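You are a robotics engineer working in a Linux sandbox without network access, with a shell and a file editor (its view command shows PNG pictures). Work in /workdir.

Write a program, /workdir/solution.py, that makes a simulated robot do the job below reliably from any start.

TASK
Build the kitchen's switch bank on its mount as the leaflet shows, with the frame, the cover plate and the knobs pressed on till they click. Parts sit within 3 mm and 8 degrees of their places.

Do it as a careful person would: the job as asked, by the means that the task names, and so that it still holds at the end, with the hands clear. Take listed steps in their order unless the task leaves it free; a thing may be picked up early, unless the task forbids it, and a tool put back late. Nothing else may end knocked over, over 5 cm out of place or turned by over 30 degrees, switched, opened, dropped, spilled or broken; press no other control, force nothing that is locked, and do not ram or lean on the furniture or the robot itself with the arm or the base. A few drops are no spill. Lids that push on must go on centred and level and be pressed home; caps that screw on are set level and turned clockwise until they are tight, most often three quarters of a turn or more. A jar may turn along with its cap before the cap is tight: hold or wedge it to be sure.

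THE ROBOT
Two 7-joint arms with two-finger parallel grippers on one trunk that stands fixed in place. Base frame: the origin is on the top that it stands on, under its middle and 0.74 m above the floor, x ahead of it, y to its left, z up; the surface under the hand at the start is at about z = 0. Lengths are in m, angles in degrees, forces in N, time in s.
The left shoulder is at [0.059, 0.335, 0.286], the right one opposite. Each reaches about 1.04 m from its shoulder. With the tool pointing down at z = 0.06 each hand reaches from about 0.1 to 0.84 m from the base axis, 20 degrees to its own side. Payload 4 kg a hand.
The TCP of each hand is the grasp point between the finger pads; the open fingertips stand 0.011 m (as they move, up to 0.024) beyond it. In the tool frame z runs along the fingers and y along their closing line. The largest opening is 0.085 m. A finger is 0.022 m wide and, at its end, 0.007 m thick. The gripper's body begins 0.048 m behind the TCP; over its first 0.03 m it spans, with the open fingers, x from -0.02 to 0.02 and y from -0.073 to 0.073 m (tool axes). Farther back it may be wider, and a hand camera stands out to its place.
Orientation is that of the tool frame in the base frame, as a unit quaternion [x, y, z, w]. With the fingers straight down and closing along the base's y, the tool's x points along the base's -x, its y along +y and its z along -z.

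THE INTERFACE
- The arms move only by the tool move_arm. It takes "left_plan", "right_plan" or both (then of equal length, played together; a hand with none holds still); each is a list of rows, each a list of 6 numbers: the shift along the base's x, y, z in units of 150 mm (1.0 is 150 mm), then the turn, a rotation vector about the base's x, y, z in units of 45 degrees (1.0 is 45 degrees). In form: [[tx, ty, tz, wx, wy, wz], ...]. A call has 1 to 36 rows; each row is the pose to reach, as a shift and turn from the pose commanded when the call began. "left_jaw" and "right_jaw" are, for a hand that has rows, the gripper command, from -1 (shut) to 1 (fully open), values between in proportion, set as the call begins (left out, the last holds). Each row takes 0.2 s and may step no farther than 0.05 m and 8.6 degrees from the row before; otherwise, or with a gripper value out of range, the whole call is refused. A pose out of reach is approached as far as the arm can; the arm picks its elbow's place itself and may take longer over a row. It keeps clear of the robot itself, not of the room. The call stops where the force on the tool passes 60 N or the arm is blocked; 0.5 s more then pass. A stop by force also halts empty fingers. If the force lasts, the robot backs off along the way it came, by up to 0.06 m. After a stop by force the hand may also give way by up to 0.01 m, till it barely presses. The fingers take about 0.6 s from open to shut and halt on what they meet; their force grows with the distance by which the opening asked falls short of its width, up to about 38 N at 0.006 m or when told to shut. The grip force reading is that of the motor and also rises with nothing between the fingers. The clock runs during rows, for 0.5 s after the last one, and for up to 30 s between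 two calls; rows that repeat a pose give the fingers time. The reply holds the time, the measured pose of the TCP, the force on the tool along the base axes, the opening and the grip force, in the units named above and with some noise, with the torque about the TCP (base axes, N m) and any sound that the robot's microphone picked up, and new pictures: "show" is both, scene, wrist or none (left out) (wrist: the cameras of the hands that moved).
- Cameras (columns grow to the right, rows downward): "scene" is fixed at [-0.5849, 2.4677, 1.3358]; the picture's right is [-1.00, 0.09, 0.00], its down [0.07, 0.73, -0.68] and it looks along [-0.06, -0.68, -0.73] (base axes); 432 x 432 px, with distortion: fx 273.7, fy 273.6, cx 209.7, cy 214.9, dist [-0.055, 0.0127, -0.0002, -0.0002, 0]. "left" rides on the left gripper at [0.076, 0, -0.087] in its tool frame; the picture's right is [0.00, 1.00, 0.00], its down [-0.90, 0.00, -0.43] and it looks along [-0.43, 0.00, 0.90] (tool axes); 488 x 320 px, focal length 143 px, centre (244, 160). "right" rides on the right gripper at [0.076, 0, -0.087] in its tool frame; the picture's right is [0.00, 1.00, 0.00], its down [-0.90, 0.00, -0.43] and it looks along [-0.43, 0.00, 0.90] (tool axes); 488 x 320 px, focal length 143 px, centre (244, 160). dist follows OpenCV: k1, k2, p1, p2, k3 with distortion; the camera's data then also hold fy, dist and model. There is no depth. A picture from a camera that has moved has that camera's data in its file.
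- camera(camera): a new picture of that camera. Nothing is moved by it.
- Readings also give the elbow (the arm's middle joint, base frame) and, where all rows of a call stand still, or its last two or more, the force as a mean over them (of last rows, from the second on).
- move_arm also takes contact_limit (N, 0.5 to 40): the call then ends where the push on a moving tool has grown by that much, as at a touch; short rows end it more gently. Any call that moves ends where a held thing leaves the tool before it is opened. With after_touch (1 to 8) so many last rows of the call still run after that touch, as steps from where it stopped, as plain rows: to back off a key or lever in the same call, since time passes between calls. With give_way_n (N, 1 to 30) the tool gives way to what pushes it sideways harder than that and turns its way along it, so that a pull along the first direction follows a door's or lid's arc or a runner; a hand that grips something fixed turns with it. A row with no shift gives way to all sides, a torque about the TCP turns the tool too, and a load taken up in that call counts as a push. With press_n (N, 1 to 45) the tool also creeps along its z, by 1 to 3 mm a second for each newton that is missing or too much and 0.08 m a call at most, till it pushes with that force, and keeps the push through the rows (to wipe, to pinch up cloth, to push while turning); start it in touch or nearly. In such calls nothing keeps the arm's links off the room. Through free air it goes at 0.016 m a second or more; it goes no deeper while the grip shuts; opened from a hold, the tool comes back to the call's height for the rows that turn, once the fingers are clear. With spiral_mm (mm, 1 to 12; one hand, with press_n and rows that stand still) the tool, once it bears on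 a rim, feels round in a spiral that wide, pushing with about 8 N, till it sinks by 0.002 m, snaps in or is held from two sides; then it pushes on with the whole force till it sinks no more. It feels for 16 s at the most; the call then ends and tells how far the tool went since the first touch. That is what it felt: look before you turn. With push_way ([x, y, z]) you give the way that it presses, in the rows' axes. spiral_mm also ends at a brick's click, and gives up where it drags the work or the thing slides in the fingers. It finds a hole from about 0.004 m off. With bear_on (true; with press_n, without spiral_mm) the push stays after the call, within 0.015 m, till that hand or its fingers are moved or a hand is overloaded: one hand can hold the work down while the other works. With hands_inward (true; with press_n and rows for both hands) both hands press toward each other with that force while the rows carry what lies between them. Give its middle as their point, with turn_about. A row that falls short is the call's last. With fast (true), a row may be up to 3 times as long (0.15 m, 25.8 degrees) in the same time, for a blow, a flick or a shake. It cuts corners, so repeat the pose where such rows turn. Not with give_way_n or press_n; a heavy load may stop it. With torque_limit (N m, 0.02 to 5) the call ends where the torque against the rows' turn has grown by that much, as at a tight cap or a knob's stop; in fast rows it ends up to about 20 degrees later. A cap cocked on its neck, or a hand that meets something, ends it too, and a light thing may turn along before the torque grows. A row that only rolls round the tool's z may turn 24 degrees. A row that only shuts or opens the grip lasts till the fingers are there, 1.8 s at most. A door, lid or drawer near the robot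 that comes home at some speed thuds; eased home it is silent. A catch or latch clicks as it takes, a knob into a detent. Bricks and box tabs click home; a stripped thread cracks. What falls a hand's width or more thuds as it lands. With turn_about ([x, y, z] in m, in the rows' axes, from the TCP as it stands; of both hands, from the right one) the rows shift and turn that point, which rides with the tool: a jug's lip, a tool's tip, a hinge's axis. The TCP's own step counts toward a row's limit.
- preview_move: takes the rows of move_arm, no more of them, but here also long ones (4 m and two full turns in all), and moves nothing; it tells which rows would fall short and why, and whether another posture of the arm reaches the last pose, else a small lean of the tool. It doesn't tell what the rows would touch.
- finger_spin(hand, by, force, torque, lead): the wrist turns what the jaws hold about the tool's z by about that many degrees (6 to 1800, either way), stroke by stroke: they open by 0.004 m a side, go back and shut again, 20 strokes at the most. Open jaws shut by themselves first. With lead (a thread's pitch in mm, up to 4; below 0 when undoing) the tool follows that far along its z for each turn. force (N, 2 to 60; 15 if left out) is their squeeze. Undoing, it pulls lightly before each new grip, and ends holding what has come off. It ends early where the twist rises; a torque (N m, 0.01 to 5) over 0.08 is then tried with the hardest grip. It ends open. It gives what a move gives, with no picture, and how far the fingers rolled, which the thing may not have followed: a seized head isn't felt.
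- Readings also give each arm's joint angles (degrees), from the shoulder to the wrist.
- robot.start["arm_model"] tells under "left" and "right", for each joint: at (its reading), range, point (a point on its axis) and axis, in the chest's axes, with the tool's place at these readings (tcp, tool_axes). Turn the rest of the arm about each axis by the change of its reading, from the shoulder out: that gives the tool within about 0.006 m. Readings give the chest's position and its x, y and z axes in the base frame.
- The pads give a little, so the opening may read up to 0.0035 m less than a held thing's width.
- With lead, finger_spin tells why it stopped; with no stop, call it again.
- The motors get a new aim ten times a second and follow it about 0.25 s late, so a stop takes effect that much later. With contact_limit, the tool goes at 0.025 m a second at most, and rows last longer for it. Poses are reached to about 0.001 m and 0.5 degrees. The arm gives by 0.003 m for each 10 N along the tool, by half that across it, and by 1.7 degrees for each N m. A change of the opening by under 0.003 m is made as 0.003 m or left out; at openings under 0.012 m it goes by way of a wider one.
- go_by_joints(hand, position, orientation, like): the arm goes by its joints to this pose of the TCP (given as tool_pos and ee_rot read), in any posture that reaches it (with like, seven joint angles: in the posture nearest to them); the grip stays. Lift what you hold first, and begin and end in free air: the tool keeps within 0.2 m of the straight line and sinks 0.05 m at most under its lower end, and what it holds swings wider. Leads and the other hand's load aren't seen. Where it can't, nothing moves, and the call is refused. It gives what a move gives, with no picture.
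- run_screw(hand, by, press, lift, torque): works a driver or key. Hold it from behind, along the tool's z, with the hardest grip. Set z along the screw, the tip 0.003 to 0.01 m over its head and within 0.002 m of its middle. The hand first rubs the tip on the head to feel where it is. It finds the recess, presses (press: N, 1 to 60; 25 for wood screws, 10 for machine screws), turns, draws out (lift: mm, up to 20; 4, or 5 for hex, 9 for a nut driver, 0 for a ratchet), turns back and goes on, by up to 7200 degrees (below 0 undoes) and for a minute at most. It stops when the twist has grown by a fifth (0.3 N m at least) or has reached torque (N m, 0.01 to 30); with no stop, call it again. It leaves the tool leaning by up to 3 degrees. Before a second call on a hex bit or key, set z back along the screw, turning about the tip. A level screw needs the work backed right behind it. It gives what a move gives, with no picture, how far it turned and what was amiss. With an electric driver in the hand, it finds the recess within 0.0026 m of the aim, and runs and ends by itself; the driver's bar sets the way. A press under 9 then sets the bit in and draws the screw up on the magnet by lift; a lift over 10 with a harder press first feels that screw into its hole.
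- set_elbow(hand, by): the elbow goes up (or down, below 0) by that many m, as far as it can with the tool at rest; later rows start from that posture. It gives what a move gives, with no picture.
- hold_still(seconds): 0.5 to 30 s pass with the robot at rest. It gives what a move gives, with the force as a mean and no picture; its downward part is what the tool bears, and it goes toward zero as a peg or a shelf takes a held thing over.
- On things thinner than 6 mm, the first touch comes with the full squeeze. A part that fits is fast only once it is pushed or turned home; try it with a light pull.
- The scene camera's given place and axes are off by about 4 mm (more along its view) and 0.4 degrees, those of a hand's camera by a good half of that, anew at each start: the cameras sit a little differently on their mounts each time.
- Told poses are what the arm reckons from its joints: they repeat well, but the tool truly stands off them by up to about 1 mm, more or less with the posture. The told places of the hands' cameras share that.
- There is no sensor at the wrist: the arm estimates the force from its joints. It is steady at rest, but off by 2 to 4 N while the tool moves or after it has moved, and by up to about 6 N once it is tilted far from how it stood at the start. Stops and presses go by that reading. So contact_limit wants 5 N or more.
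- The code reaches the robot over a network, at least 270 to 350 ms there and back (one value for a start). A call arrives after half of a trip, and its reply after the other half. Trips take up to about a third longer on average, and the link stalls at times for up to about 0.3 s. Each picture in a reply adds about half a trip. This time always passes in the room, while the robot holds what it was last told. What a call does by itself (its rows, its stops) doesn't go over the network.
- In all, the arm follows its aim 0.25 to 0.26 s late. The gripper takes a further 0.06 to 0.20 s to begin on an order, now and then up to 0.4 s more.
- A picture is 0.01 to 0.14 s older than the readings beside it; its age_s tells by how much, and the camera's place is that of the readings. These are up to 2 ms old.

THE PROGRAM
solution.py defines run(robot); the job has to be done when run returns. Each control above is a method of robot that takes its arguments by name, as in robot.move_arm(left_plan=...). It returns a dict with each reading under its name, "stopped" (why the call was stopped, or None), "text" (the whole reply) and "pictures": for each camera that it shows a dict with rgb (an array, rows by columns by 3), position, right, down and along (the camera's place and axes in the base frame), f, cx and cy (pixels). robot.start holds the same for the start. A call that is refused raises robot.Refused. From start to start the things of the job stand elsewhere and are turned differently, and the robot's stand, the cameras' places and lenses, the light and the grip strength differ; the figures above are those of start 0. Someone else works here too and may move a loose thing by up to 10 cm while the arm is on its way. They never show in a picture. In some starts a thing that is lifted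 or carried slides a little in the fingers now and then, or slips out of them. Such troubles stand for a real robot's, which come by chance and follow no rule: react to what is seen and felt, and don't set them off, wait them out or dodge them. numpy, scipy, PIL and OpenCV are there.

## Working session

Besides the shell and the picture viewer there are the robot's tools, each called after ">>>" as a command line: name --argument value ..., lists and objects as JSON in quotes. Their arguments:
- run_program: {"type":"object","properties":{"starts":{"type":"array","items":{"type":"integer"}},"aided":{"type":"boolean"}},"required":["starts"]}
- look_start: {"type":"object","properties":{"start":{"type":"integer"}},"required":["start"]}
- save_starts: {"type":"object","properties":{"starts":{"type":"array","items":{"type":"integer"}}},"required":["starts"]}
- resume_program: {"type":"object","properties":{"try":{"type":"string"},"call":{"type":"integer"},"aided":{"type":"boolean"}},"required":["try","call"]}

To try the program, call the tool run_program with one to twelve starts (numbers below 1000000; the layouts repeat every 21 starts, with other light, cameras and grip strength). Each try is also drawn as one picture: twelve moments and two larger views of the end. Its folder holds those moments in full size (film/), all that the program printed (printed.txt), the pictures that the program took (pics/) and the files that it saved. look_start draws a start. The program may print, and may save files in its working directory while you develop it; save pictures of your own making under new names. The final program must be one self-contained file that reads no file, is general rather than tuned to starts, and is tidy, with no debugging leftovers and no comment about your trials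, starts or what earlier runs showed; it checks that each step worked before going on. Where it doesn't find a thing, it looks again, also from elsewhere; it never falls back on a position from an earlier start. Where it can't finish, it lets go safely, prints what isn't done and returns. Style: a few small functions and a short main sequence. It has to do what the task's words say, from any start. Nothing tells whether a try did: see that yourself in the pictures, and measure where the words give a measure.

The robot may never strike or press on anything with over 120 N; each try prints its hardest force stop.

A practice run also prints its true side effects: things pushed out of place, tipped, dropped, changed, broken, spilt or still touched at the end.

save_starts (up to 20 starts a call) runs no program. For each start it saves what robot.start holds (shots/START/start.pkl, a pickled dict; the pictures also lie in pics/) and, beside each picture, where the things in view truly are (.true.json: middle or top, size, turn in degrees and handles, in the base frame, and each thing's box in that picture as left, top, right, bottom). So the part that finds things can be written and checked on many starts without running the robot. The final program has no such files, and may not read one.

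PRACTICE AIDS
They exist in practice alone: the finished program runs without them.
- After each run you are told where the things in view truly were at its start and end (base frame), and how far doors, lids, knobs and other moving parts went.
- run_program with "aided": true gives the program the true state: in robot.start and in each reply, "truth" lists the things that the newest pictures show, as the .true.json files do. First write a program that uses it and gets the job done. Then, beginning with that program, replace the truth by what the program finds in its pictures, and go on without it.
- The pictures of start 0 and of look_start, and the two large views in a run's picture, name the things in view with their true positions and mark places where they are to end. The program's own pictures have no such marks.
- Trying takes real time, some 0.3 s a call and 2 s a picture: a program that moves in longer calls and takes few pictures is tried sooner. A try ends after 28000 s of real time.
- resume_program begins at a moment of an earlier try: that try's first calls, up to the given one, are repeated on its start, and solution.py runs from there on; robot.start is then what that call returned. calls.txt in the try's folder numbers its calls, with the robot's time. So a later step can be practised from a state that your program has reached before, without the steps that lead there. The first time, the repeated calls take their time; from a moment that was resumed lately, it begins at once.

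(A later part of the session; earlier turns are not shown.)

```bash
cd /workdir && ls && wc -l src/*.py && cat mk.sh
```

```text
__pycache__
base.py
calls.py
det.pk
dev.py
devfit.py
ed.py
exp_build.py
exp_drop.py
exp_drop2.py
exp_first.py
exp_long.py
exp_long2.py
exp_look.py
exp_off.py
exp_survey.py
geo.py
k1.py
lib.py
long_im.pk
m1.pk
m1.py
m2.py
mk.sh
mont.py
pics
pk.py
rec.pk
rec_res.pk
remarks.py
rep.py
runs
sheet.py
shots
solution.py
src
src_013
src_015
src_018
st.py
st2.py
start0
strip.py
t_44.py
t_c.py
t_col.py
t_det.py
t_diff.py
t_held.py
t_long.py
t_plan.py
t_plan2.py
t_rec.py
t_rec2.py
t_rec_data.py
t_sw.py
t_top.py
t_turn.py
t_up.py
truth.py
v
  262 src/1_shapes.py
  197 src/2_arm.py
  202 src/3_vision.py
  189 src/4_find.py
  171 src/5_grasp.py
  154 src/6_bench.py
  279 src/7_work.py
 1454 total
#!/bin/sh
cd /workdir; cat src/*.py dev.py "$@" > solution.py; python -m py_compile solution.py
```

```bash
cd /workdir && cat src/7_work.py
```

```text
# ---------------------------------------------------------------- handling the parts

DROP = 6.5 * MM
AWKWARD = 17
ATTEMPTS = 20


def approach(bench, grasp, stand):
    """Go over a loose thing and look at it again; gives the tool's pose for the grasp."""
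    hand = bench.hand
    bench.tried.append(stand.tool)
    bench.handled.append(stand.thing)
    hand.grip(grasp.opening)
    bench.go(stand.lift @ stand.tool, stand.joints)
    if stand.thing.kind in LUMPS:
        return stand.tool
    seen, score = locate([hand.look()], stand.thing, bench.blockers(stand.thing), (12, 12), 6)
    D('hover', six(inv(stand.thing.footing) @ seen.footing), score, truth(hand, seen))
    if score < (0.1 if seen.kind == "knob" else 0.18) or apart(seen.footing, stand.thing.footing) > 4 * MM:
        raise Trouble("it is no longer where it was")
    return seen.at @ inv(stand.thing.at) @ stand.tool


def take(bench, grasp, stand):
    """Grip a loose thing, see how it sits in the fingers, and lift it."""
    hand, thing = bench.hand, stand.thing
    D('==', thing.kind, thing.rest, six(thing.footing), 'width', grasp.width, 'lean', np.degrees(np.arcsin(stand.tool[2, 0])), 'cost', stand.cost)
    tool = approach(bench, grasp, stand)
    try:
        arrived = hand.feel(stand.lift @ tool, tool, limit=8)
        say(hand, 'down', tool)
        if not arrived:
            raise Trouble("the fingers did not get round it")
        hand.grip(0)
        say(hand, 'shut', tool)
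        if hand.opening < THINNEST or grasp.square and abs(hand.opening - grasp.width) > 3 * MM:
            raise Trouble("the fingers did not get hold of it")
        held = replace(thing, at=hand.at @ pose((inv(hand.at) @ tool)[:3, 3] * (1, 0, 1)) @ inv(grasp.tool))
        if grasp.square:
            held, share = refit([hand.look()], held, (2, 0.2, 0.05, 0.05, 0.05, 0.1), bench.blockers(thing),
                                pivot=pose(hand.at[:3, 3], yaw_of(hand.at)))
            D('held0', six(grasp.tool @ inv(hand.at) @ held.at), share)
            if share < 0.5 and thing.long:
                raise Trouble("it sits wrongly in the fingers")
        load = held.put(inv(hand.at))
        if not hand.feel(raised(tool, 0.01), limit=8):
            raise Trouble("it is stuck")
    except Trouble:
        let_go(hand, grasp, stand)
        raise
    bench.loose.remove(thing)
    hand.load = load
    hand.move(stand.lift @ tool)
    hand.check_load()


def let_go(hand, grasp, stand):
    hand.grip(max(grasp.width + PLAY, hand.opening + 4 * MM))
    hand.load = None
    hand.move(stand.lift @ hand.aim)


def set_down(bench, grasp, stand):
    bench.go(stand.lift @ stand.tool)
    bench.hand.feel(raised(stand.tool, -0.025 if stand.thing.kind in LUMPS else -1 * MM), limit=6)
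    say(bench.hand, 'set down', stand.tool)
    let_go(bench.hand, grasp, stand)


def put_aside(bench, carry):
    """Lay a held small part on an open place, and a long one where it came from."""
    thing = carry.take.thing
    places = [] if thing.long or not bench.hand.load else sum(bench.free_places(thing, thing.rest)[:3], [])
    options = [stand for place in places for stand in stands(place, carry.grasp, bench.obstacles(), bench.hand.joints, [0])]
    for stand in sorted(options, key=lambda stand: stand.cost)[:3] + [carry.take]:
        with suppress(Trouble):
            if bench.hand.load:
                set_down(bench, carry.grasp, stand)


def line_up(bench, grasp, stand):
    """Look at the held part and at what it goes onto; gives the tool's pose that puts it in its place."""
    hand, place = bench.hand, stand.tool @ inv(grasp.tool)
    view = hand.look()
    hand.check_load()
    held = hand.load.put(hand.at)
    if held.kind in LONG_PARTS:
        held, share = refit([view], held, (0.3, 0.2, 4, 0.1, 1.5, 0.1), reaches=(6, 4, 3, 2, 1.5, 1.5),
                            pivot=pose(hand.at[:3, 3] + 0.015 * hand.at[:3, 2], yaw_of(hand.at)))
        D('held', six(inv(hand.load.put(hand.at).at) @ held.at), share)
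    marks = [thing for thing in bench.built if thing.kind in ("mount", "frame", "cover")]
    shift, share = fit([view], marks, (2, 2, 0.3, 0.1, 0.1, 0.5), boxes_of([held] + [thing for thing in bench.built if thing not in marks]), place)
    D('ref', six(inv(place) @ shift @ place), share, truth(hand, held))
    if share > 0.5:
        place = pose((*(shift @ place)[:2, 3], place[2, 3]), yaw_of(shift @ place))
    return place @ inv(held.at) @ hand.at


def seat(bench, grasp, stand):
    """Lower the held part onto its seat, feeling round for it if it lands early; all but the modules are pressed till they click."""
    hand, module = bench.hand, stand.thing.kind in MODULES
    bench.go(stand.lift @ stand.tool)
    hand.feel(raised(line_up(bench, grasp, stand), 0.028 if module else 0.018), limit=10)
    tool, clicks = line_up(bench, grasp, stand), hand.clicks
    hand.move(raised(tool, hand.at[2, 3] - tool[2, 3]), rest=1)
    hand.move(tool, contact_limit=6)
    say(hand, 'insert', tool)
    if hand.at[2, 3] > tool[2, 3] + 3.5 * MM:
        hand.move(hand.at, rest=10, press_n=10, push_way=DOWN, spiral_mm=4)
        say(hand, 'spiral', tool)
    for force in (30, 35):
        if not module and hand.clicks == clicks:
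            hand.move(hand.at, rest=10, press_n=force, push_way=DOWN)
            say(hand, 'press', tool)
    hand.check_load()
    if hand.at[2, 3] > tool[2, 3] + 9 * MM if module else hand.clicks == clicks:
        if stand.thing.kind == "frame" and hand.at[2, 3] < tool[2, 3] + 1 * MM:
            bench.frame_rest = "head down"
        hand.move(raised(hand.at, HOVER + tool[2, 3] - hand.at[2, 3]))
        raise Trouble("it did not go onto its seat")
    let_go(hand, grasp, stand)


def in_place(bench, goal, views):
    """Whether the pictures show this module in its place."""
    blockers = boxes_of(bench.built)
    seen, score = search(views, goal, [span(4, 1), span(4, 1), span(14, 1), [0], [0], [0]], blockers)
    D('placed', six(inv(goal.at) @ seen.at), score, search(views, goal, [[0]] * 6, blockers)[1], truth(bench.hand, goal))
    return score > 0.25 and apart(seen.at, goal.at) < 7 * MM


def drag(bench, thing):
    """Draw a part that the fingers can't get round into the open, with the fingertips on its top."""
    hand, obstacles, shifts, slack = bench.hand, bench.obstacles(thing), [], 0.015 if thing.kind in LUMPS else 0.003
    for yaw, length in product(range(0, 360, 20), (0.025, 0.045, 0.07)):
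        shift = pose(pose(yaw=yaw)[:3, 0] * length)
        way = np.linspace(thing.corners, moved(shift, thing.corners), 7) * (1, 1, 0) + (0, 0, 4 * MM)
        room = depth_in([box for box in obstacles if box is not TABLE], way).min(1)
        if room[1:].min() > min(room[0], 2 * MM) and room[-1] > 2 * MM:
            shifts.append((min(room[-1], 0.03) + 0.3 * min(norm((way[-1].mean(0) - SHOULDER)[:2]), 0.25), shift))
    touches = [(grasp.cost + stand.cost + bench.bad_luck(stand), stand) for grasp in pushes(thing)
               for stand in stands(thing, grasp, obstacles, hand.joints, turns=[0])]
    for (_, shift), (_, stand) in product(sorted(shifts, key=lambda pair: -pair[0]), sorted(touches, key=lambda pair: pair[0])[:12]):
        ends = [shift @ stand.tool, stand.lift @ shift @ stand.tool]
        if all(len(postures(end)[0]) for end in ends) and gaps(ends, hand_points(0), obstacles).min() > 2 * MM:
            D('== drag', thing.kind, six(thing.footing), shift[:2, 3], 'lean', np.degrees(np.arcsin(stand.tool[2, 0])), yaw_of(stand.tool))
            bench.tried.append(stand.tool)
            bench.handled.append(thing)
            hand.grip(0)
            bench.go(stand.lift @ stand.tool, stand.joints)
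            hand.feel(raised(stand.tool, -slack), limit=6)
            say(hand, 'touch', stand.tool)
            if hand.reply["stopped"] and apart(hand.at, stand.tool) < slack + 1 * MM:
                hand.move(shift @ hand.at, step=0.003, press_n=8, push_way=DOWN)
                say(hand, 'dragged', stand.tool)
            hand.move(stand.lift @ hand.at)
            return True
    return False


def turn_over(bench, grasp, stand, tools):
    """Swing a long part end over end."""
    take(bench, grasp, stand)
    for tool in tools:
        arrived = bench.hand.feel(tool, limit=20)
        say(bench.hand, 'swing', tool)
        if not arrived:
            break
    let_go(bench.hand, grasp, stand)
    bench.frame_rest = "upright"


def staging(bench, thing, grasps, rest, onward):
    """A way of setting a part to rest at an open place; onward keeps those of the places that serve the next step. Or None."""
    costs = {grasp: grasp.cost + stand.cost + bench.bad_luck(stand)
             for grasp in grasps for stand in stands(thing, grasp, bench.obstacles(thing), bench.hand.joints)[:1]}
    for worse, places in product((12, np.inf), bench.free_places(thing, rest) if costs else ()):
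        carry = choose(bench, [thing], onward(places), [grasp for grasp, cost in costs.items() if cost < min(costs.values()) + worse])
        if carry:
            D('stage', rest, six(carry.leave.thing.footing), 'lean', np.degrees(np.arcsin(carry.leave.tool[2, 0])))
            return carry
    return None


def way_up(bench, thing):
    """A way of turning an upset small part a quarter turn toward upright, or else of moving a part to where it can be turned. Or None."""
    obstacles, near = bench.obstacles(thing), bench.hand.joints

    def turnable(places):
        return [place for place in places if thing.kind in LUMPS or (
            swings(place, obstacles, near) if thing.long else any(stands(place, grasp, obstacles, near) for grasp in turning_grasps(thing.kind)))]

    step = (("flat" if thing.kind == "knob" else "edgeways"), turnable) if thing.rest == "head down" else ("upright", list)
    turn = thing.kind in (*MODULES, "knob") and staging(bench, thing, turning_grasps(thing.kind), *step)
    return turn or staging(bench, thing, loose_grasps(thing.kind, thing.rest), thing.rest, turnable)


def way_in(bench, things, place):
    """A way of carrying one of the parts to its place, or where that is awkward, to an open place from where it is easy. Or None."""
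    def handy(places):
        onward = choose(bench, places[:4], [place], firm_grasps(place.kind))
        return [onward.take.thing] if onward and onward.cost < AWKWARD else []

    ways = [choose(bench, things, [place], firm_grasps(place.kind))]
    if not ways[0] or ways[0].cost > AWKWARD:
        ways += islice(filter(None, (staging(bench, thing, loose_grasps(thing.kind, "upright"), "upright", handy) for thing in things)), 1)
    return min(filter(None, ways), key=lambda way: way.cost, default=None)


def next_things(bench, goal):
    """The loose things to choose from: first a dropped part, which may be in the way, unless that has been tried often."""
    upset = sorted((thing for thing in bench.loose if thing.upset), key=lambda thing: bench.tries_at(thing) + 2 * (thing.kind == "lump"))
    ready = [thing for thing in bench.loose if thing.kind == goal.kind and not thing.upset]
    return ready if ready and (not upset or bench.tries_at(upset[0]) > 3) else upset[:1]


def try_part(bench, goal, things):
    """Fit a part and tell that it is seated, or else only bring one nearer to where and how it can be taken for that."""
    if not things:
        raise Trouble("it was not found")
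    place, upset = goal.put(pose((0, 0, DROP * (goal.kind in MODULES)))), things[0].upset
    for swing in swings(things[0], bench.obstacles(things[0]), bench.hand.joints) if upset and things[0].kind in LONG_PARTS else ():
        if bench.bad_luck(swing[1]) < 20:
            turn_over(bench, *swing)
            return False
    carry = way_up(bench, things[0]) if upset else way_in(bench, things, place)
    doubtful = not carry or (bench.tries_at(things[0]) % 3 == 2 if upset else goal.kind == "knob" and carry.cost > AWKWARD)
    if doubtful and drag(bench, things[0]):
        return False
    if not carry:
        bench.tried.append(things[0].at)
        raise Trouble("it can't be reached")
    take(bench, carry.grasp, carry.take)
    try:
        HOOK(bench, carry)
        (seat if carry.leave.thing is place else set_down)(bench, carry.grasp, carry.leave)
    except Trouble:
        bench.tried.append(carry.leave.tool)
        put_aside(bench, carry)
        raise
    return carry.leave.thing is place


def fit_part(bench, goal):
    """Get one part into its place, looking over the bench again after every mishap or move."""
    bench.tried, bench.handled = [], []
    for attempt in range(ATTEMPTS):
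        seated, things = False, next_things(bench, goal)
        try:
            seated = try_part(bench, goal, things)
        except Trouble as why:
            print(f"{goal.kind}: {why}")
            D('TROUBLE', why)
        close = bench.look_again(bench.close_views)
        if seated and (goal.kind not in MODULES or in_place(bench, goal, close)):
            bench.close_views = close
            return
        wide = bench.look_again(bench.wide_views)
        others = bench.look_wide(pose(yaw=137 * attempt)[:2, 0] * 0.05) if not things or attempt % 4 == 3 else []
        D('STOCK')
        if bench.take_stock(close + wide + others):
            bench.close_views, bench.wide_views = close, wide
    raise Trouble(f"the {goal.kind} could not be fitted")


def run(robot):
    bench = Bench(Hand(robot))
    park_right_arm(robot)
    try:
        bench.first_survey()
        while bench.todo:
            fit_part(bench, bench.todo[0])
            bench.built.append(bench.todo.pop(0))
        print("The switch bank is built.")
    except Trouble as why:
        print(f"Not finished: {why}. Still to be fitted: {', '.join(goal.kind for goal in bench.todo) or 'everything'}.")
    bench.look_again(bench.wide_views[:1])
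```

```bash
cd /workdir && cat src/1_shapes.py src/2_arm.py
```

```text
"""Build the kitchen's switch bank: frame, modules, cover plate and knobs, with the left hand and its camera.

Poses are 4 x 4 matrices in the base frame; lengths are in m unless a name or a docstring says mm.
"""
from contextlib import suppress
from dataclasses import dataclass, replace
from functools import lru_cache
from itertools import accumulate, islice, product

import cv2
import numpy as np
from numpy.linalg import inv, norm
from scipy import ndimage
from scipy.optimize import least_squares
from scipy.spatial.transform import Rotation as Rot

MM = 1e-3
PITCH = 26 * MM
DOWN = (0, 0, -1)


class Trouble(Exception):
    """A step did not work."""


# ---------------------------------------------------------------- poses and shapes

def pose(xyz=(0, 0, 0), yaw=0.0, pitch=0.0, roll=0.0):
    return rigid(xyz, Rot.from_euler("ZYX", [yaw, pitch, roll], degrees=True))


def rigid(xyz, rot):
    out = np.tile(np.eye(4), np.shape(xyz)[:-1] + (1, 1))
    out[..., :3, :3], out[..., :3, 3] = rot.as_matrix(), xyz
    return out


def twist(six):
    return rigid(six[:3], Rot.from_rotvec(six[3:]))


def turn_of(at):
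    return Rot.from_matrix(at[..., :3, :3])


def yaw_of(at):
    return np.degrees(np.arctan2(at[1, 0], at[0, 0]))


def moved(at, points):
    return points @ np.swapaxes(at[..., :3, :3], -1, -2) + at[..., None, :3, 3]


def raised(at, by):
    return pose((0, 0, by)) @ at


def apart(a, b):
    return norm(a[:3, 3] - b[:3, 3])


@dataclass
class Box:
    """A box with its edges rounded by a radius."""
    at: np.ndarray
    half: np.ndarray
    radius: float = 0.0

    def put(self, at):
        return Box(at @ self.at, self.half, self.radius)

    def local(self, points):
        return (points - self.at[:3, 3]) @ self.at[:3, :3]

    def distance(self, points):
        d = np.abs(self.local(points)) - self.half
        return norm(np.maximum(d, 0), axis=-1) + np.minimum(d.max(-1), 0) - self.radius

    def hides(self, points, eye, margin):
        start = self.local(points)
        ray = self.local(eye) - start + 1e-12
        half = self.half + self.radius + margin
        a, b = (-half - start) / ray, (half - start) / ray
        return np.minimum(np.maximum(a, b).min(-1), 1) > np.maximum(np.minimum(a, b).max(-1), 0)

    @property
    def corners(self):
        return moved(self.at, self.half * list(product((-1, 1), repeat=3)))

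    def skin(self, step):
        ticks = [np.linspace(-h, h, int(np.ceil(2 * h / step)) + 1) for h in self.half]
        grid = np.array(list(product(*ticks)))
        points = moved(self.at, grid[(np.abs(grid) >= self.half - 1e-9).any(1)])
        return np.c_[points, np.full(len(points), self.radius)]


def block(wide, long, low, high, x=0, y=0, radius=0):
    """A box from sizes in mm."""
    return Box(pose(np.array([x, y, (low + high) / 2]) * MM), np.array([wide, long, high - low]) * MM / 2, radius * MM)


def edge(a, b, face1, face2, smooth=False):
    """Samples of an edge given in mm: point, direction, the normals of its two faces, and if it shows only as a silhouette."""
    a, b = np.array(a, float), np.array(b, float)
    length = norm(b - a)
    count = max(1, round(length / (2.5 if length < 60 else 4)))
    points = a + (np.arange(count)[:, None] + 0.5) / count * (b - a)
    return np.c_[points * MM, np.tile([*(b - a) / length, *face1, *face2, smooth], (count, 1))]


def oblong(wide, long, x=0, y=0):
    return np.array([(-1, -1), (1, -1), (1, 1), (-1, 1)]) * (wide / 2, long / 2) + (x, y)


def ring(radius, x=0, y=0):
    angle = np.linspace(0, 2 * np.pi, 24 if radius > 5 else 10, endpoint=False)
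    return radius / np.cos(np.pi / len(angle)) * np.c_[np.cos(angle), np.sin(angle)] + (x, y)


def mark(outline, z, face=(0, 0, 1)):
    """The edges of a figure on a level face."""
    return np.vstack([edge((*a, z), (*b, z), face, face) for a, b in zip(outline, np.roll(outline, -1, 0))])


def prism(outline, low, high):
    following = np.roll(outline, -1, 0)
    sides = [(b[1] - a[1], a[0] - b[0], 0) / norm(b - a) for a, b in zip(outline, following)]
    edges = []
    for i, (a, b) in enumerate(zip(outline, following)):
        edges += [edge((*a, high), (*b, high), sides[i], (0, 0, 1)), edge((*a, low), (*b, low), sides[i], (0, 0, -1)),
                  edge((*a, low), (*a, high), sides[i], sides[i - 1], len(outline) > 4)]
    return np.vstack(edges)


@dataclass
class Shape:
    """What a kind of thing looks like, with its origin under its middle and its length along y."""
    edges: np.ndarray
    boxes: list


def make_shapes():
    slots = (np.arange(8) - 3.5) * PITCH / MM
    module = [prism(oblong(21.6, 27.6), 1, 23), prism(oblong(23.6, 31.6), 22.5, 31)]
    module_boxes = [block(21.6, 27.6, 0, 23), block(24, 32, 23, 31)]
    knob_boxes = [block(19.4, 8, 0, 13.5), block(8, 19.4, 0, 13.5), block(14.8, 14.8, 0, 13.5)]
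    cover_holes = [oblong(25.3, 19.4, y=y) for y in slots[:4]] + [ring(3.8, y=y) for y in slots[4:]]
    switch = Shape(np.vstack(module + [mark(oblong(18, 24), 32), mark(oblong(16, 22), 38)]), module_boxes + [block(16, 22, 31, 37.5)])
    return {
        "mount": Shape(np.vstack([mark(oblong(104, 292), 40), mark(oblong(38, 214), 40),
                                  edge((-52, 132, 40), (52, 132, 40), (0, 0, 1), (0, 0, 1))]
                                 + [mark(ring(3.2, x, y), 40) for x in (-41, 41) for y in (-134, 122)]),
                       [block(104, 292, 0, 40), block(14, 24, 8, 26, y=156), block(4, 4, 40, 50, y=114), block(4, 4, 40, 50, y=-114)]),
        "frame": Shape(np.vstack([mark(oblong(48, 244), 8)] + [mark(oblong(29, 23, y=y), 8) for y in slots]
                                 + [mark(ring(3.4, y=y), 8) for y in (-114, 114)]),
                       [block(9.5, 244, 0, 8, x=x) for x in (-19.25, 19.25)] + [block(48, 19.5, 0, 8, y=y) for y in (-112.25, 112.25)]),
        "cover": Shape(np.vstack([prism(oblong(57, 253), 0, 21)] + [mark(hole, 21) for hole in cover_holes]), [block(57, 253, 0, 21)]),
        "upset cover": Shape(np.vstack([prism(oblong(57, 253), 0, 21)] + [mark(hole, 18.5, DOWN) for hole in cover_holes]),
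                             [block(57, 253, 18.5, 21)] + [block(3, 253, 0, 21, x=x) for x in (-27, 27)]),
        "leaflet": Shape(np.vstack([edge((0, -210, 1), (0, 210, 1), (0, 0, 1), (0, 0, 1))]
                                   + [edge((0, y, 0), (87, y, 120), (0, 0, 1), (0, 0, 1)) for y in (-210, 210)]),
                         [block(long, 436, -100, 0, x=330 - long / 2, radius=radius).put(pose(pitch=-54)) for long, radius in ((330, 0), (210, 20))]),
        "dimmer": Shape(np.vstack(module + [prism(ring(2.8), 31, 42)]), module_boxes + [block(4.4, 4.4, 31, 44)]),
        "white": switch, "red": switch, "orange": switch,
        "knob": Shape(mark(ring(10.2), 13.5), knob_boxes),
        "upset knob": Shape(prism(ring(10.2), 0, 13.5), knob_boxes),
        "lump": Shape(np.zeros((0, 13)), [block(42, 18, 0, 22), block(18, 42, 0, 22), block(32, 32, 0, 22)]),
        "long lump": Shape(np.zeros((0, 13)), [block(52, 248, 0, 22)]),
    }


SHAPES = make_shapes()
MODULES = ("dimmer", "white", "red", "orange")
LONG_PARTS = ("cover", "frame")
LUMPS = ("lump", "long lump")
RESTS = {"upright": {}, "flat": {"pitch": 87}, "edgeways": {"roll": 84}, "head down": {"roll": 180}}


@dataclass(eq=False)
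class Thing:
    """A thing, its pose and the way it rests; a lump is a dropped part whose pose isn't made out."""
    kind: str
    at: np.ndarray
    rest: str = "upright"

    def put(self, at):
        return replace(self, at=at @ self.at)

    @property
    def shape(self):
        return self.upset and SHAPES.get("upset " + self.kind) or SHAPES[self.kind]

    @property
    def boxes(self):
        return [box.put(self.at) for box in self.shape.boxes]

    @property
    def corners(self):
        return np.vstack([box.corners for box in self.boxes])

    @property
    def upset(self):
        return self.rest != "upright" or self.kind in LUMPS

    @property
    def long(self):
        return self.kind in (*LONG_PARTS, "long lump")

    @property
    def footing(self):
        """The level pose under its middle."""
        return self.at @ inv(resting(self.kind, self.rest).at)


@lru_cache
def resting(kind, rest):
    """A part as it rests on the table with its middle over the origin; head down, a dimmer tilts and the frame looks the same."""
    turn = {("dimmer", "head down"): {"roll": 139}, ("frame", "head down"): {}}.get((kind, rest), RESTS[rest])
    thing = Thing(kind, pose(**turn), rest)
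    low, high = thing.corners.min(0), thing.corners.max(0)
    return thing.put(pose(-np.r_[(low + high)[:2] / 2, low[2]])) if turn else thing


def boxes_of(things):
    return [box for thing in things for box in thing.boxes]


def fingertip(opening):
    """How far the fingertips stand beyond the TCP."""
    return np.sqrt(0.0575 ** 2 - (opening / 2 - 0.0057) ** 2) - 0.033


def hand_boxes(opening):
    """The fingers with their links, the palm, the camera and the wrist, in the tool frame."""
    def link(a, b, wide):
        (y, z), (dy, dz) = np.add(a, b) / 2, np.subtract(b, a)
        return Box(pose((0, y * MM, z * MM), roll=np.degrees(np.arctan2(dz, dy))), np.array([wide / 2, np.hypot(dy, dz) / 2 + 4, 6]) * MM)

    h, tip = opening / 2 / MM, fingertip(opening) / MM
    inner, outer = (h + 7.5, tip - 45), (h + 25.5, tip - 51)
    finger = [block(22, 7.5, tip - 38, tip, y=h + 3.75), block(16, 6, tip - 40, tip - 7, y=h + 10.5),
              link(inner, outer, 27), link((13, -77), inner, 37), link(outer, (61, -62 - h * 0.6), 22)]
    return finger + [box.put(pose(yaw=180)) for box in finger] + [
        block(30, 70, -105, -51), block(22, 32, -126, -87, x=-46), block(32, 34, -118, -85, x=81),
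        block(42, 92, -166, -134, x=56), block(0, 0, -200, -125, radius=39), block(0, 0, -315, -200, radius=48)]


@lru_cache
def hand_points(opening_mm):
    return np.vstack([box.skin(0.012 if box.half.min() < 0.01 else 0.02) for box in hand_boxes(opening_mm * MM)])


def gaps(tools, points, obstacles):
    """For each pose of the tool and each obstacle, the least gap to the tool's points (x, y, z, radius)."""
    world = moved(np.asarray(tools), points[:, :3])
    low, high = world.min((0, 1)) - 0.12, world.max((0, 1)) + 0.12
    gap = np.full((len(world), len(obstacles)), 0.05)
    for i, box in enumerate(obstacles):
        if (np.abs(box.at[:3, 3] - (low + high) / 2) < (high - low) / 2 + np.abs(box.at[:3, :3]) @ box.half).all():
            gap[:, i] = (box.distance(world) - points[:, 3]).min(1)
    return gap


# ---------------------------------------------------------------- the left arm

SHOULDER = np.array([0.06, 0.33, 0.286])
UPPER_ARM, FOREARM, WRIST = 0.4208, 0.3143, 0.3096
JOINT_END = np.array([175, 126, 175, 145, 175, 117, 175])
ROBOT_BOXES = [block(0, 0, 0, 230, 60, 330, 48), block(0, 0, 230, 300, 60, 330, 66), block(0, 0, 0, 30, radius=51),
               block(154, 66, 65, 122), block(0, 0, 0, 1000, radius=30)]
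TABLE = block(3000, 3000, -100, 0)
THINNEST = 10 * MM


def tool_pose(xyz, yaw, lean):
    """Fingers down, closing on a level line; the wrist leans toward yaw, which tips the camera over the work."""
    return pose(xyz, yaw, 180 + lean)


def forward(joints):
    q = np.atleast_2d(joints) * [-1, 1, 1, 1, 1, 1, 1] + [0, 0, 0, 0, 0, 0, 180]
    upper = Rot.from_euler("ZYZ", q[:, :3], degrees=True)
    lower = upper * Rot.from_euler("y", q[:, 3:4], degrees=True)
    tool = lower * Rot.from_euler("ZYZ", q[:, 4:], degrees=True)
    return rigid(SHOULDER + upper.apply([0, 0, UPPER_ARM]) + lower.apply([0, 0, FOREARM]) + tool.apply([0, 0, WRIST]), tool)


def wrist_of(tool):
    return tool[:3, 3] - WRIST * tool[:3, 2] - SHOULDER


def in_reach(tool):
    return 0.251 < norm(wrist_of(tool)) < 0.715


def postures(tool):
    """Joint angles with the elbow up that reach this pose, and how awkward each set is."""
    if not in_reach(tool):
        return np.zeros((0, 7)), np.zeros(0)
    wrist = wrist_of(tool)
    span = norm(wrist)
    elbow = np.arccos((span ** 2 - UPPER_ARM ** 2 - FOREARM ** 2) / (2 * UPPER_ARM * FOREARM))
    rise = np.arccos((span ** 2 + UPPER_ARM ** 2 - FOREARM ** 2) / (2 * UPPER_ARM * span))
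    swivel = np.radians(np.arange(-50, 51, 10))
    upper = (Rot.from_rotvec(swivel[:, None] * wrist / span)
             * Rot.from_euler("ZY", [np.arctan2(wrist[1], wrist[0]), np.arccos(wrist[2] / span) - rise + 1e-5]))
    hand = (upper * Rot.from_euler("y", elbow)).inv() * turn_of(tool) * Rot.from_euler("z", np.pi)
    q = np.degrees(np.c_[upper.as_euler("ZYZ") * [-1, 1, 1], np.full(len(swivel), elbow), hand.as_euler("ZYZ")])
    room = np.delete(JOINT_END - np.abs(q), 3, 1)
    fold = (span - 0.2433) / MM - 10 * np.sin(np.radians(q[:, 2]))
    cramped = np.c_[35 - room, 28 - q[:, 5], 4 * (9 - fold)].clip(0)
    behind_mast = max(0, -90 - np.degrees(np.arctan2(wrist[1], wrist[0])))
    cost = (swivel / 0.7) ** 2 + (cramped ** 2).sum(1) / 150 + (behind_mast / 15) ** 2
    usable = (room.min(1) > 8) & (fold > 2)
    return q[usable], cost[usable]


def posture_for(tool, near, weight=1 / 60):
    """The best posture for this pose, coming from the posture near, and its cost."""
    q, cost = postures(tool)
    if not len(q):
        return None, np.inf
    cost = cost + weight * norm(q - near, axis=1)
    return q[cost.argmin()], cost.min()


def joint_line(a, b):
    return np.linspace(a, b, int(np.abs(b - a).max() / 3) + 3)


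def legs(a, b):
    """Split a move by the joints till each piece is short and stays near the straight line."""
    path = forward(joint_line(a, b))[:, :3, 3]
    off = path - np.linspace(path[0], path[-1], len(path))
    if norm(off, axis=1).max() < 0.12 and path[:, 2].min() > path[[0, -1], 2].min() - 0.03 and np.abs(b - a).max() < 160:
        return [b]
    return legs(a, (a + b) / 2) + legs((a + b) / 2, b)


class Hand:
    """The left hand: where it is, where it was told to be, and what it holds."""

    def __init__(self, robot):
        self.robot = robot
        self.load = None
        self.clicks = 0
        self.camera_error = np.zeros(6)
        self.note(robot.start)
        self.aim = self.at

    def note(self, reply):
        self.reply = reply
        self.at = rigid(reply["left_tool_pos"], Rot.from_quat(reply["left_ee_rot"]))
        self.joints = np.array(reply["left_joint angles"])
        self.opening = reply["left_grip_width"]
        self.clicks += "snap" in str(reply.get("heard"))

    def move(self, *targets, opening=None, step=0.03, rest=0, **options):
        """Go straight through these poses; tells whether the move ran to its end."""
        rows, last = [], np.zeros(6)
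        for target in targets:
            row = np.r_[target[:3, 3] - self.aim[:3, 3], (turn_of(target) * turn_of(self.aim).inv()).as_rotvec(degrees=True)]
            count = int(max(norm((row - last)[:3]) / step, norm((row - last)[3:]) / 7)) + 1
            rows += np.linspace(last, row, count + 1)[1:].tolist()
            last = row
        rows = np.array(rows + rows[-1:] * rest) / [0.15, 0.15, 0.15, 45, 45, 45]
        if opening is not None:
            options["left_jaw"] = float(np.clip(opening / 0.0425 - 1, -1, 1))
        self.note(self.robot.move_arm(left_plan=rows.tolist(), **options))
        done = not self.reply["stopped"] and "out of reach" not in self.reply["text"]
        self.aim = targets[-1] if done and "press_n" not in options else self.at
        return done

    def feel(self, *targets, limit):
        """Go through these poses till the hand meets a force, which counts when it repeats; tells whether the hand arrived."""
        stop = None
        while not self.move(*targets, contact_limit=limit) and (stop is None or apart(self.at, stop) > 1.5 * MM):
            stop, targets = self.at, targets[-1:]
        return apart(self.at, targets[-1]) < 3 * MM

    def grip(self, opening):
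        self.move(self.aim, opening=opening, rest=3)

    def points(self):
        held = [box.skin(0.015) for box in self.load.boxes] if self.load else []
        return np.vstack([hand_points(round(self.opening / MM))] + held)

    def routes(self, goal, obstacles):
        """Ways by the joints to the posture goal that keep clear of the obstacles: chains grow from both ends till they meet."""
        points, ends = self.points(), np.array([self.joints, goal])
        at_ends = gaps(forward(ends), points, obstacles)

        def clear(a, b):
            line = joint_line(a, b)
            needed = np.minimum((at_ends + (0.4 * norm(line[:, None] - ends, axis=2)[..., None] - 2) * MM).min(1), 15 * MM)
            return all((gaps(forward(line[part]), points, obstacles) > needed[part]).all() for part in ([len(line) // 2], slice(None)))

        def tightened(chain):
            if len(chain) < 2:
                return []
            reach = next(i for i in range(len(chain) - 1, 0, -1) if i == 1 or clear(chain[0], chain[i]))
            return legs(chain[0], chain[reach]) + tightened(chain[reach:])

        if clear(self.joints, goal):
            yield legs(self.joints, goal)
        chains, dice = ([[self.joints]], [[goal]]), np.random.default_rng(0)
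        for count in range(1500):
            own, other = chains[count % 2], chains[1 - count % 2]
            chain, stray = own[dice.integers(len(own))], min(1, 0.1 + count / 80)
            at = forward(chain[-1])[0]
            shift, turn = dice.normal((0, 0, 0.02), stray * np.array([0.08, 0.08, 0.04])), dice.normal(0, stray * np.array([6, 6, 30]))
            via = posture_for(rigid(at[:3, 3] + shift, Rot.from_rotvec(turn, degrees=True) * turn_of(at)), chain[-1], 1 / 5)[0]
            if via is not None and clear(chain[-1], via):
                own.append(chain + [via])
                nearest = min(other, key=lambda far: norm(far[-1] - via))
                if clear(via, nearest[-1]):
                    yield tightened((own[-1] + nearest[::-1])[::-1 if count % 2 else 1])

    def travel(self, target, obstacles, goal=None):
        """Go to a pose in free air by the joints."""
        goal = posture_for(target, self.joints)[0] if goal is None else goal
        for _ in range(3 if goal is not None else 0):
            for route in islice(self.routes(goal, obstacles), 6):
                start = self.joints
                try:
                    for q, at in zip(route, [*forward(route)[:-1], target]):
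                        self.go_by_joints(at, q)
                    return
                except self.robot.Refused:
                    if start is not self.joints:
                        break
            else:
                break
        raise Trouble("no clear way for the arm")

    def go_by_joints(self, at, q):
        self.note(self.robot.go_by_joints(hand="left", position=at[:3, 3].tolist(),
                                          orientation=turn_of(at).as_quat().tolist(), like=q.tolist()))
        self.aim = self.at if self.reply["stopped"] else at
        if self.reply["stopped"]:
            self.move(raised(self.at, 0.03))
            self.check_load()
            raise Trouble("the arm was stopped on its way")

    def check_load(self):
        if self.load and self.opening < THINNEST:
            self.load = None
            raise Trouble("it slipped out of the fingers")

    def look(self, earlier=None):
        self.move(self.aim, show="wrist")
        return View(self, earlier)


def park_right_arm(robot):
    start = np.array(robot.start["right_tool_pos"])
    rows = np.vstack([np.linspace(start, [start[0], start[1], 0.38], 6), np.linspace([start[0], start[1], 0.38], [0.36, -0.42, 0.38], 16)])
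    robot.move_arm(right_plan=np.c_[(rows - start) / 0.15, np.zeros((len(rows), 3))].tolist())
```

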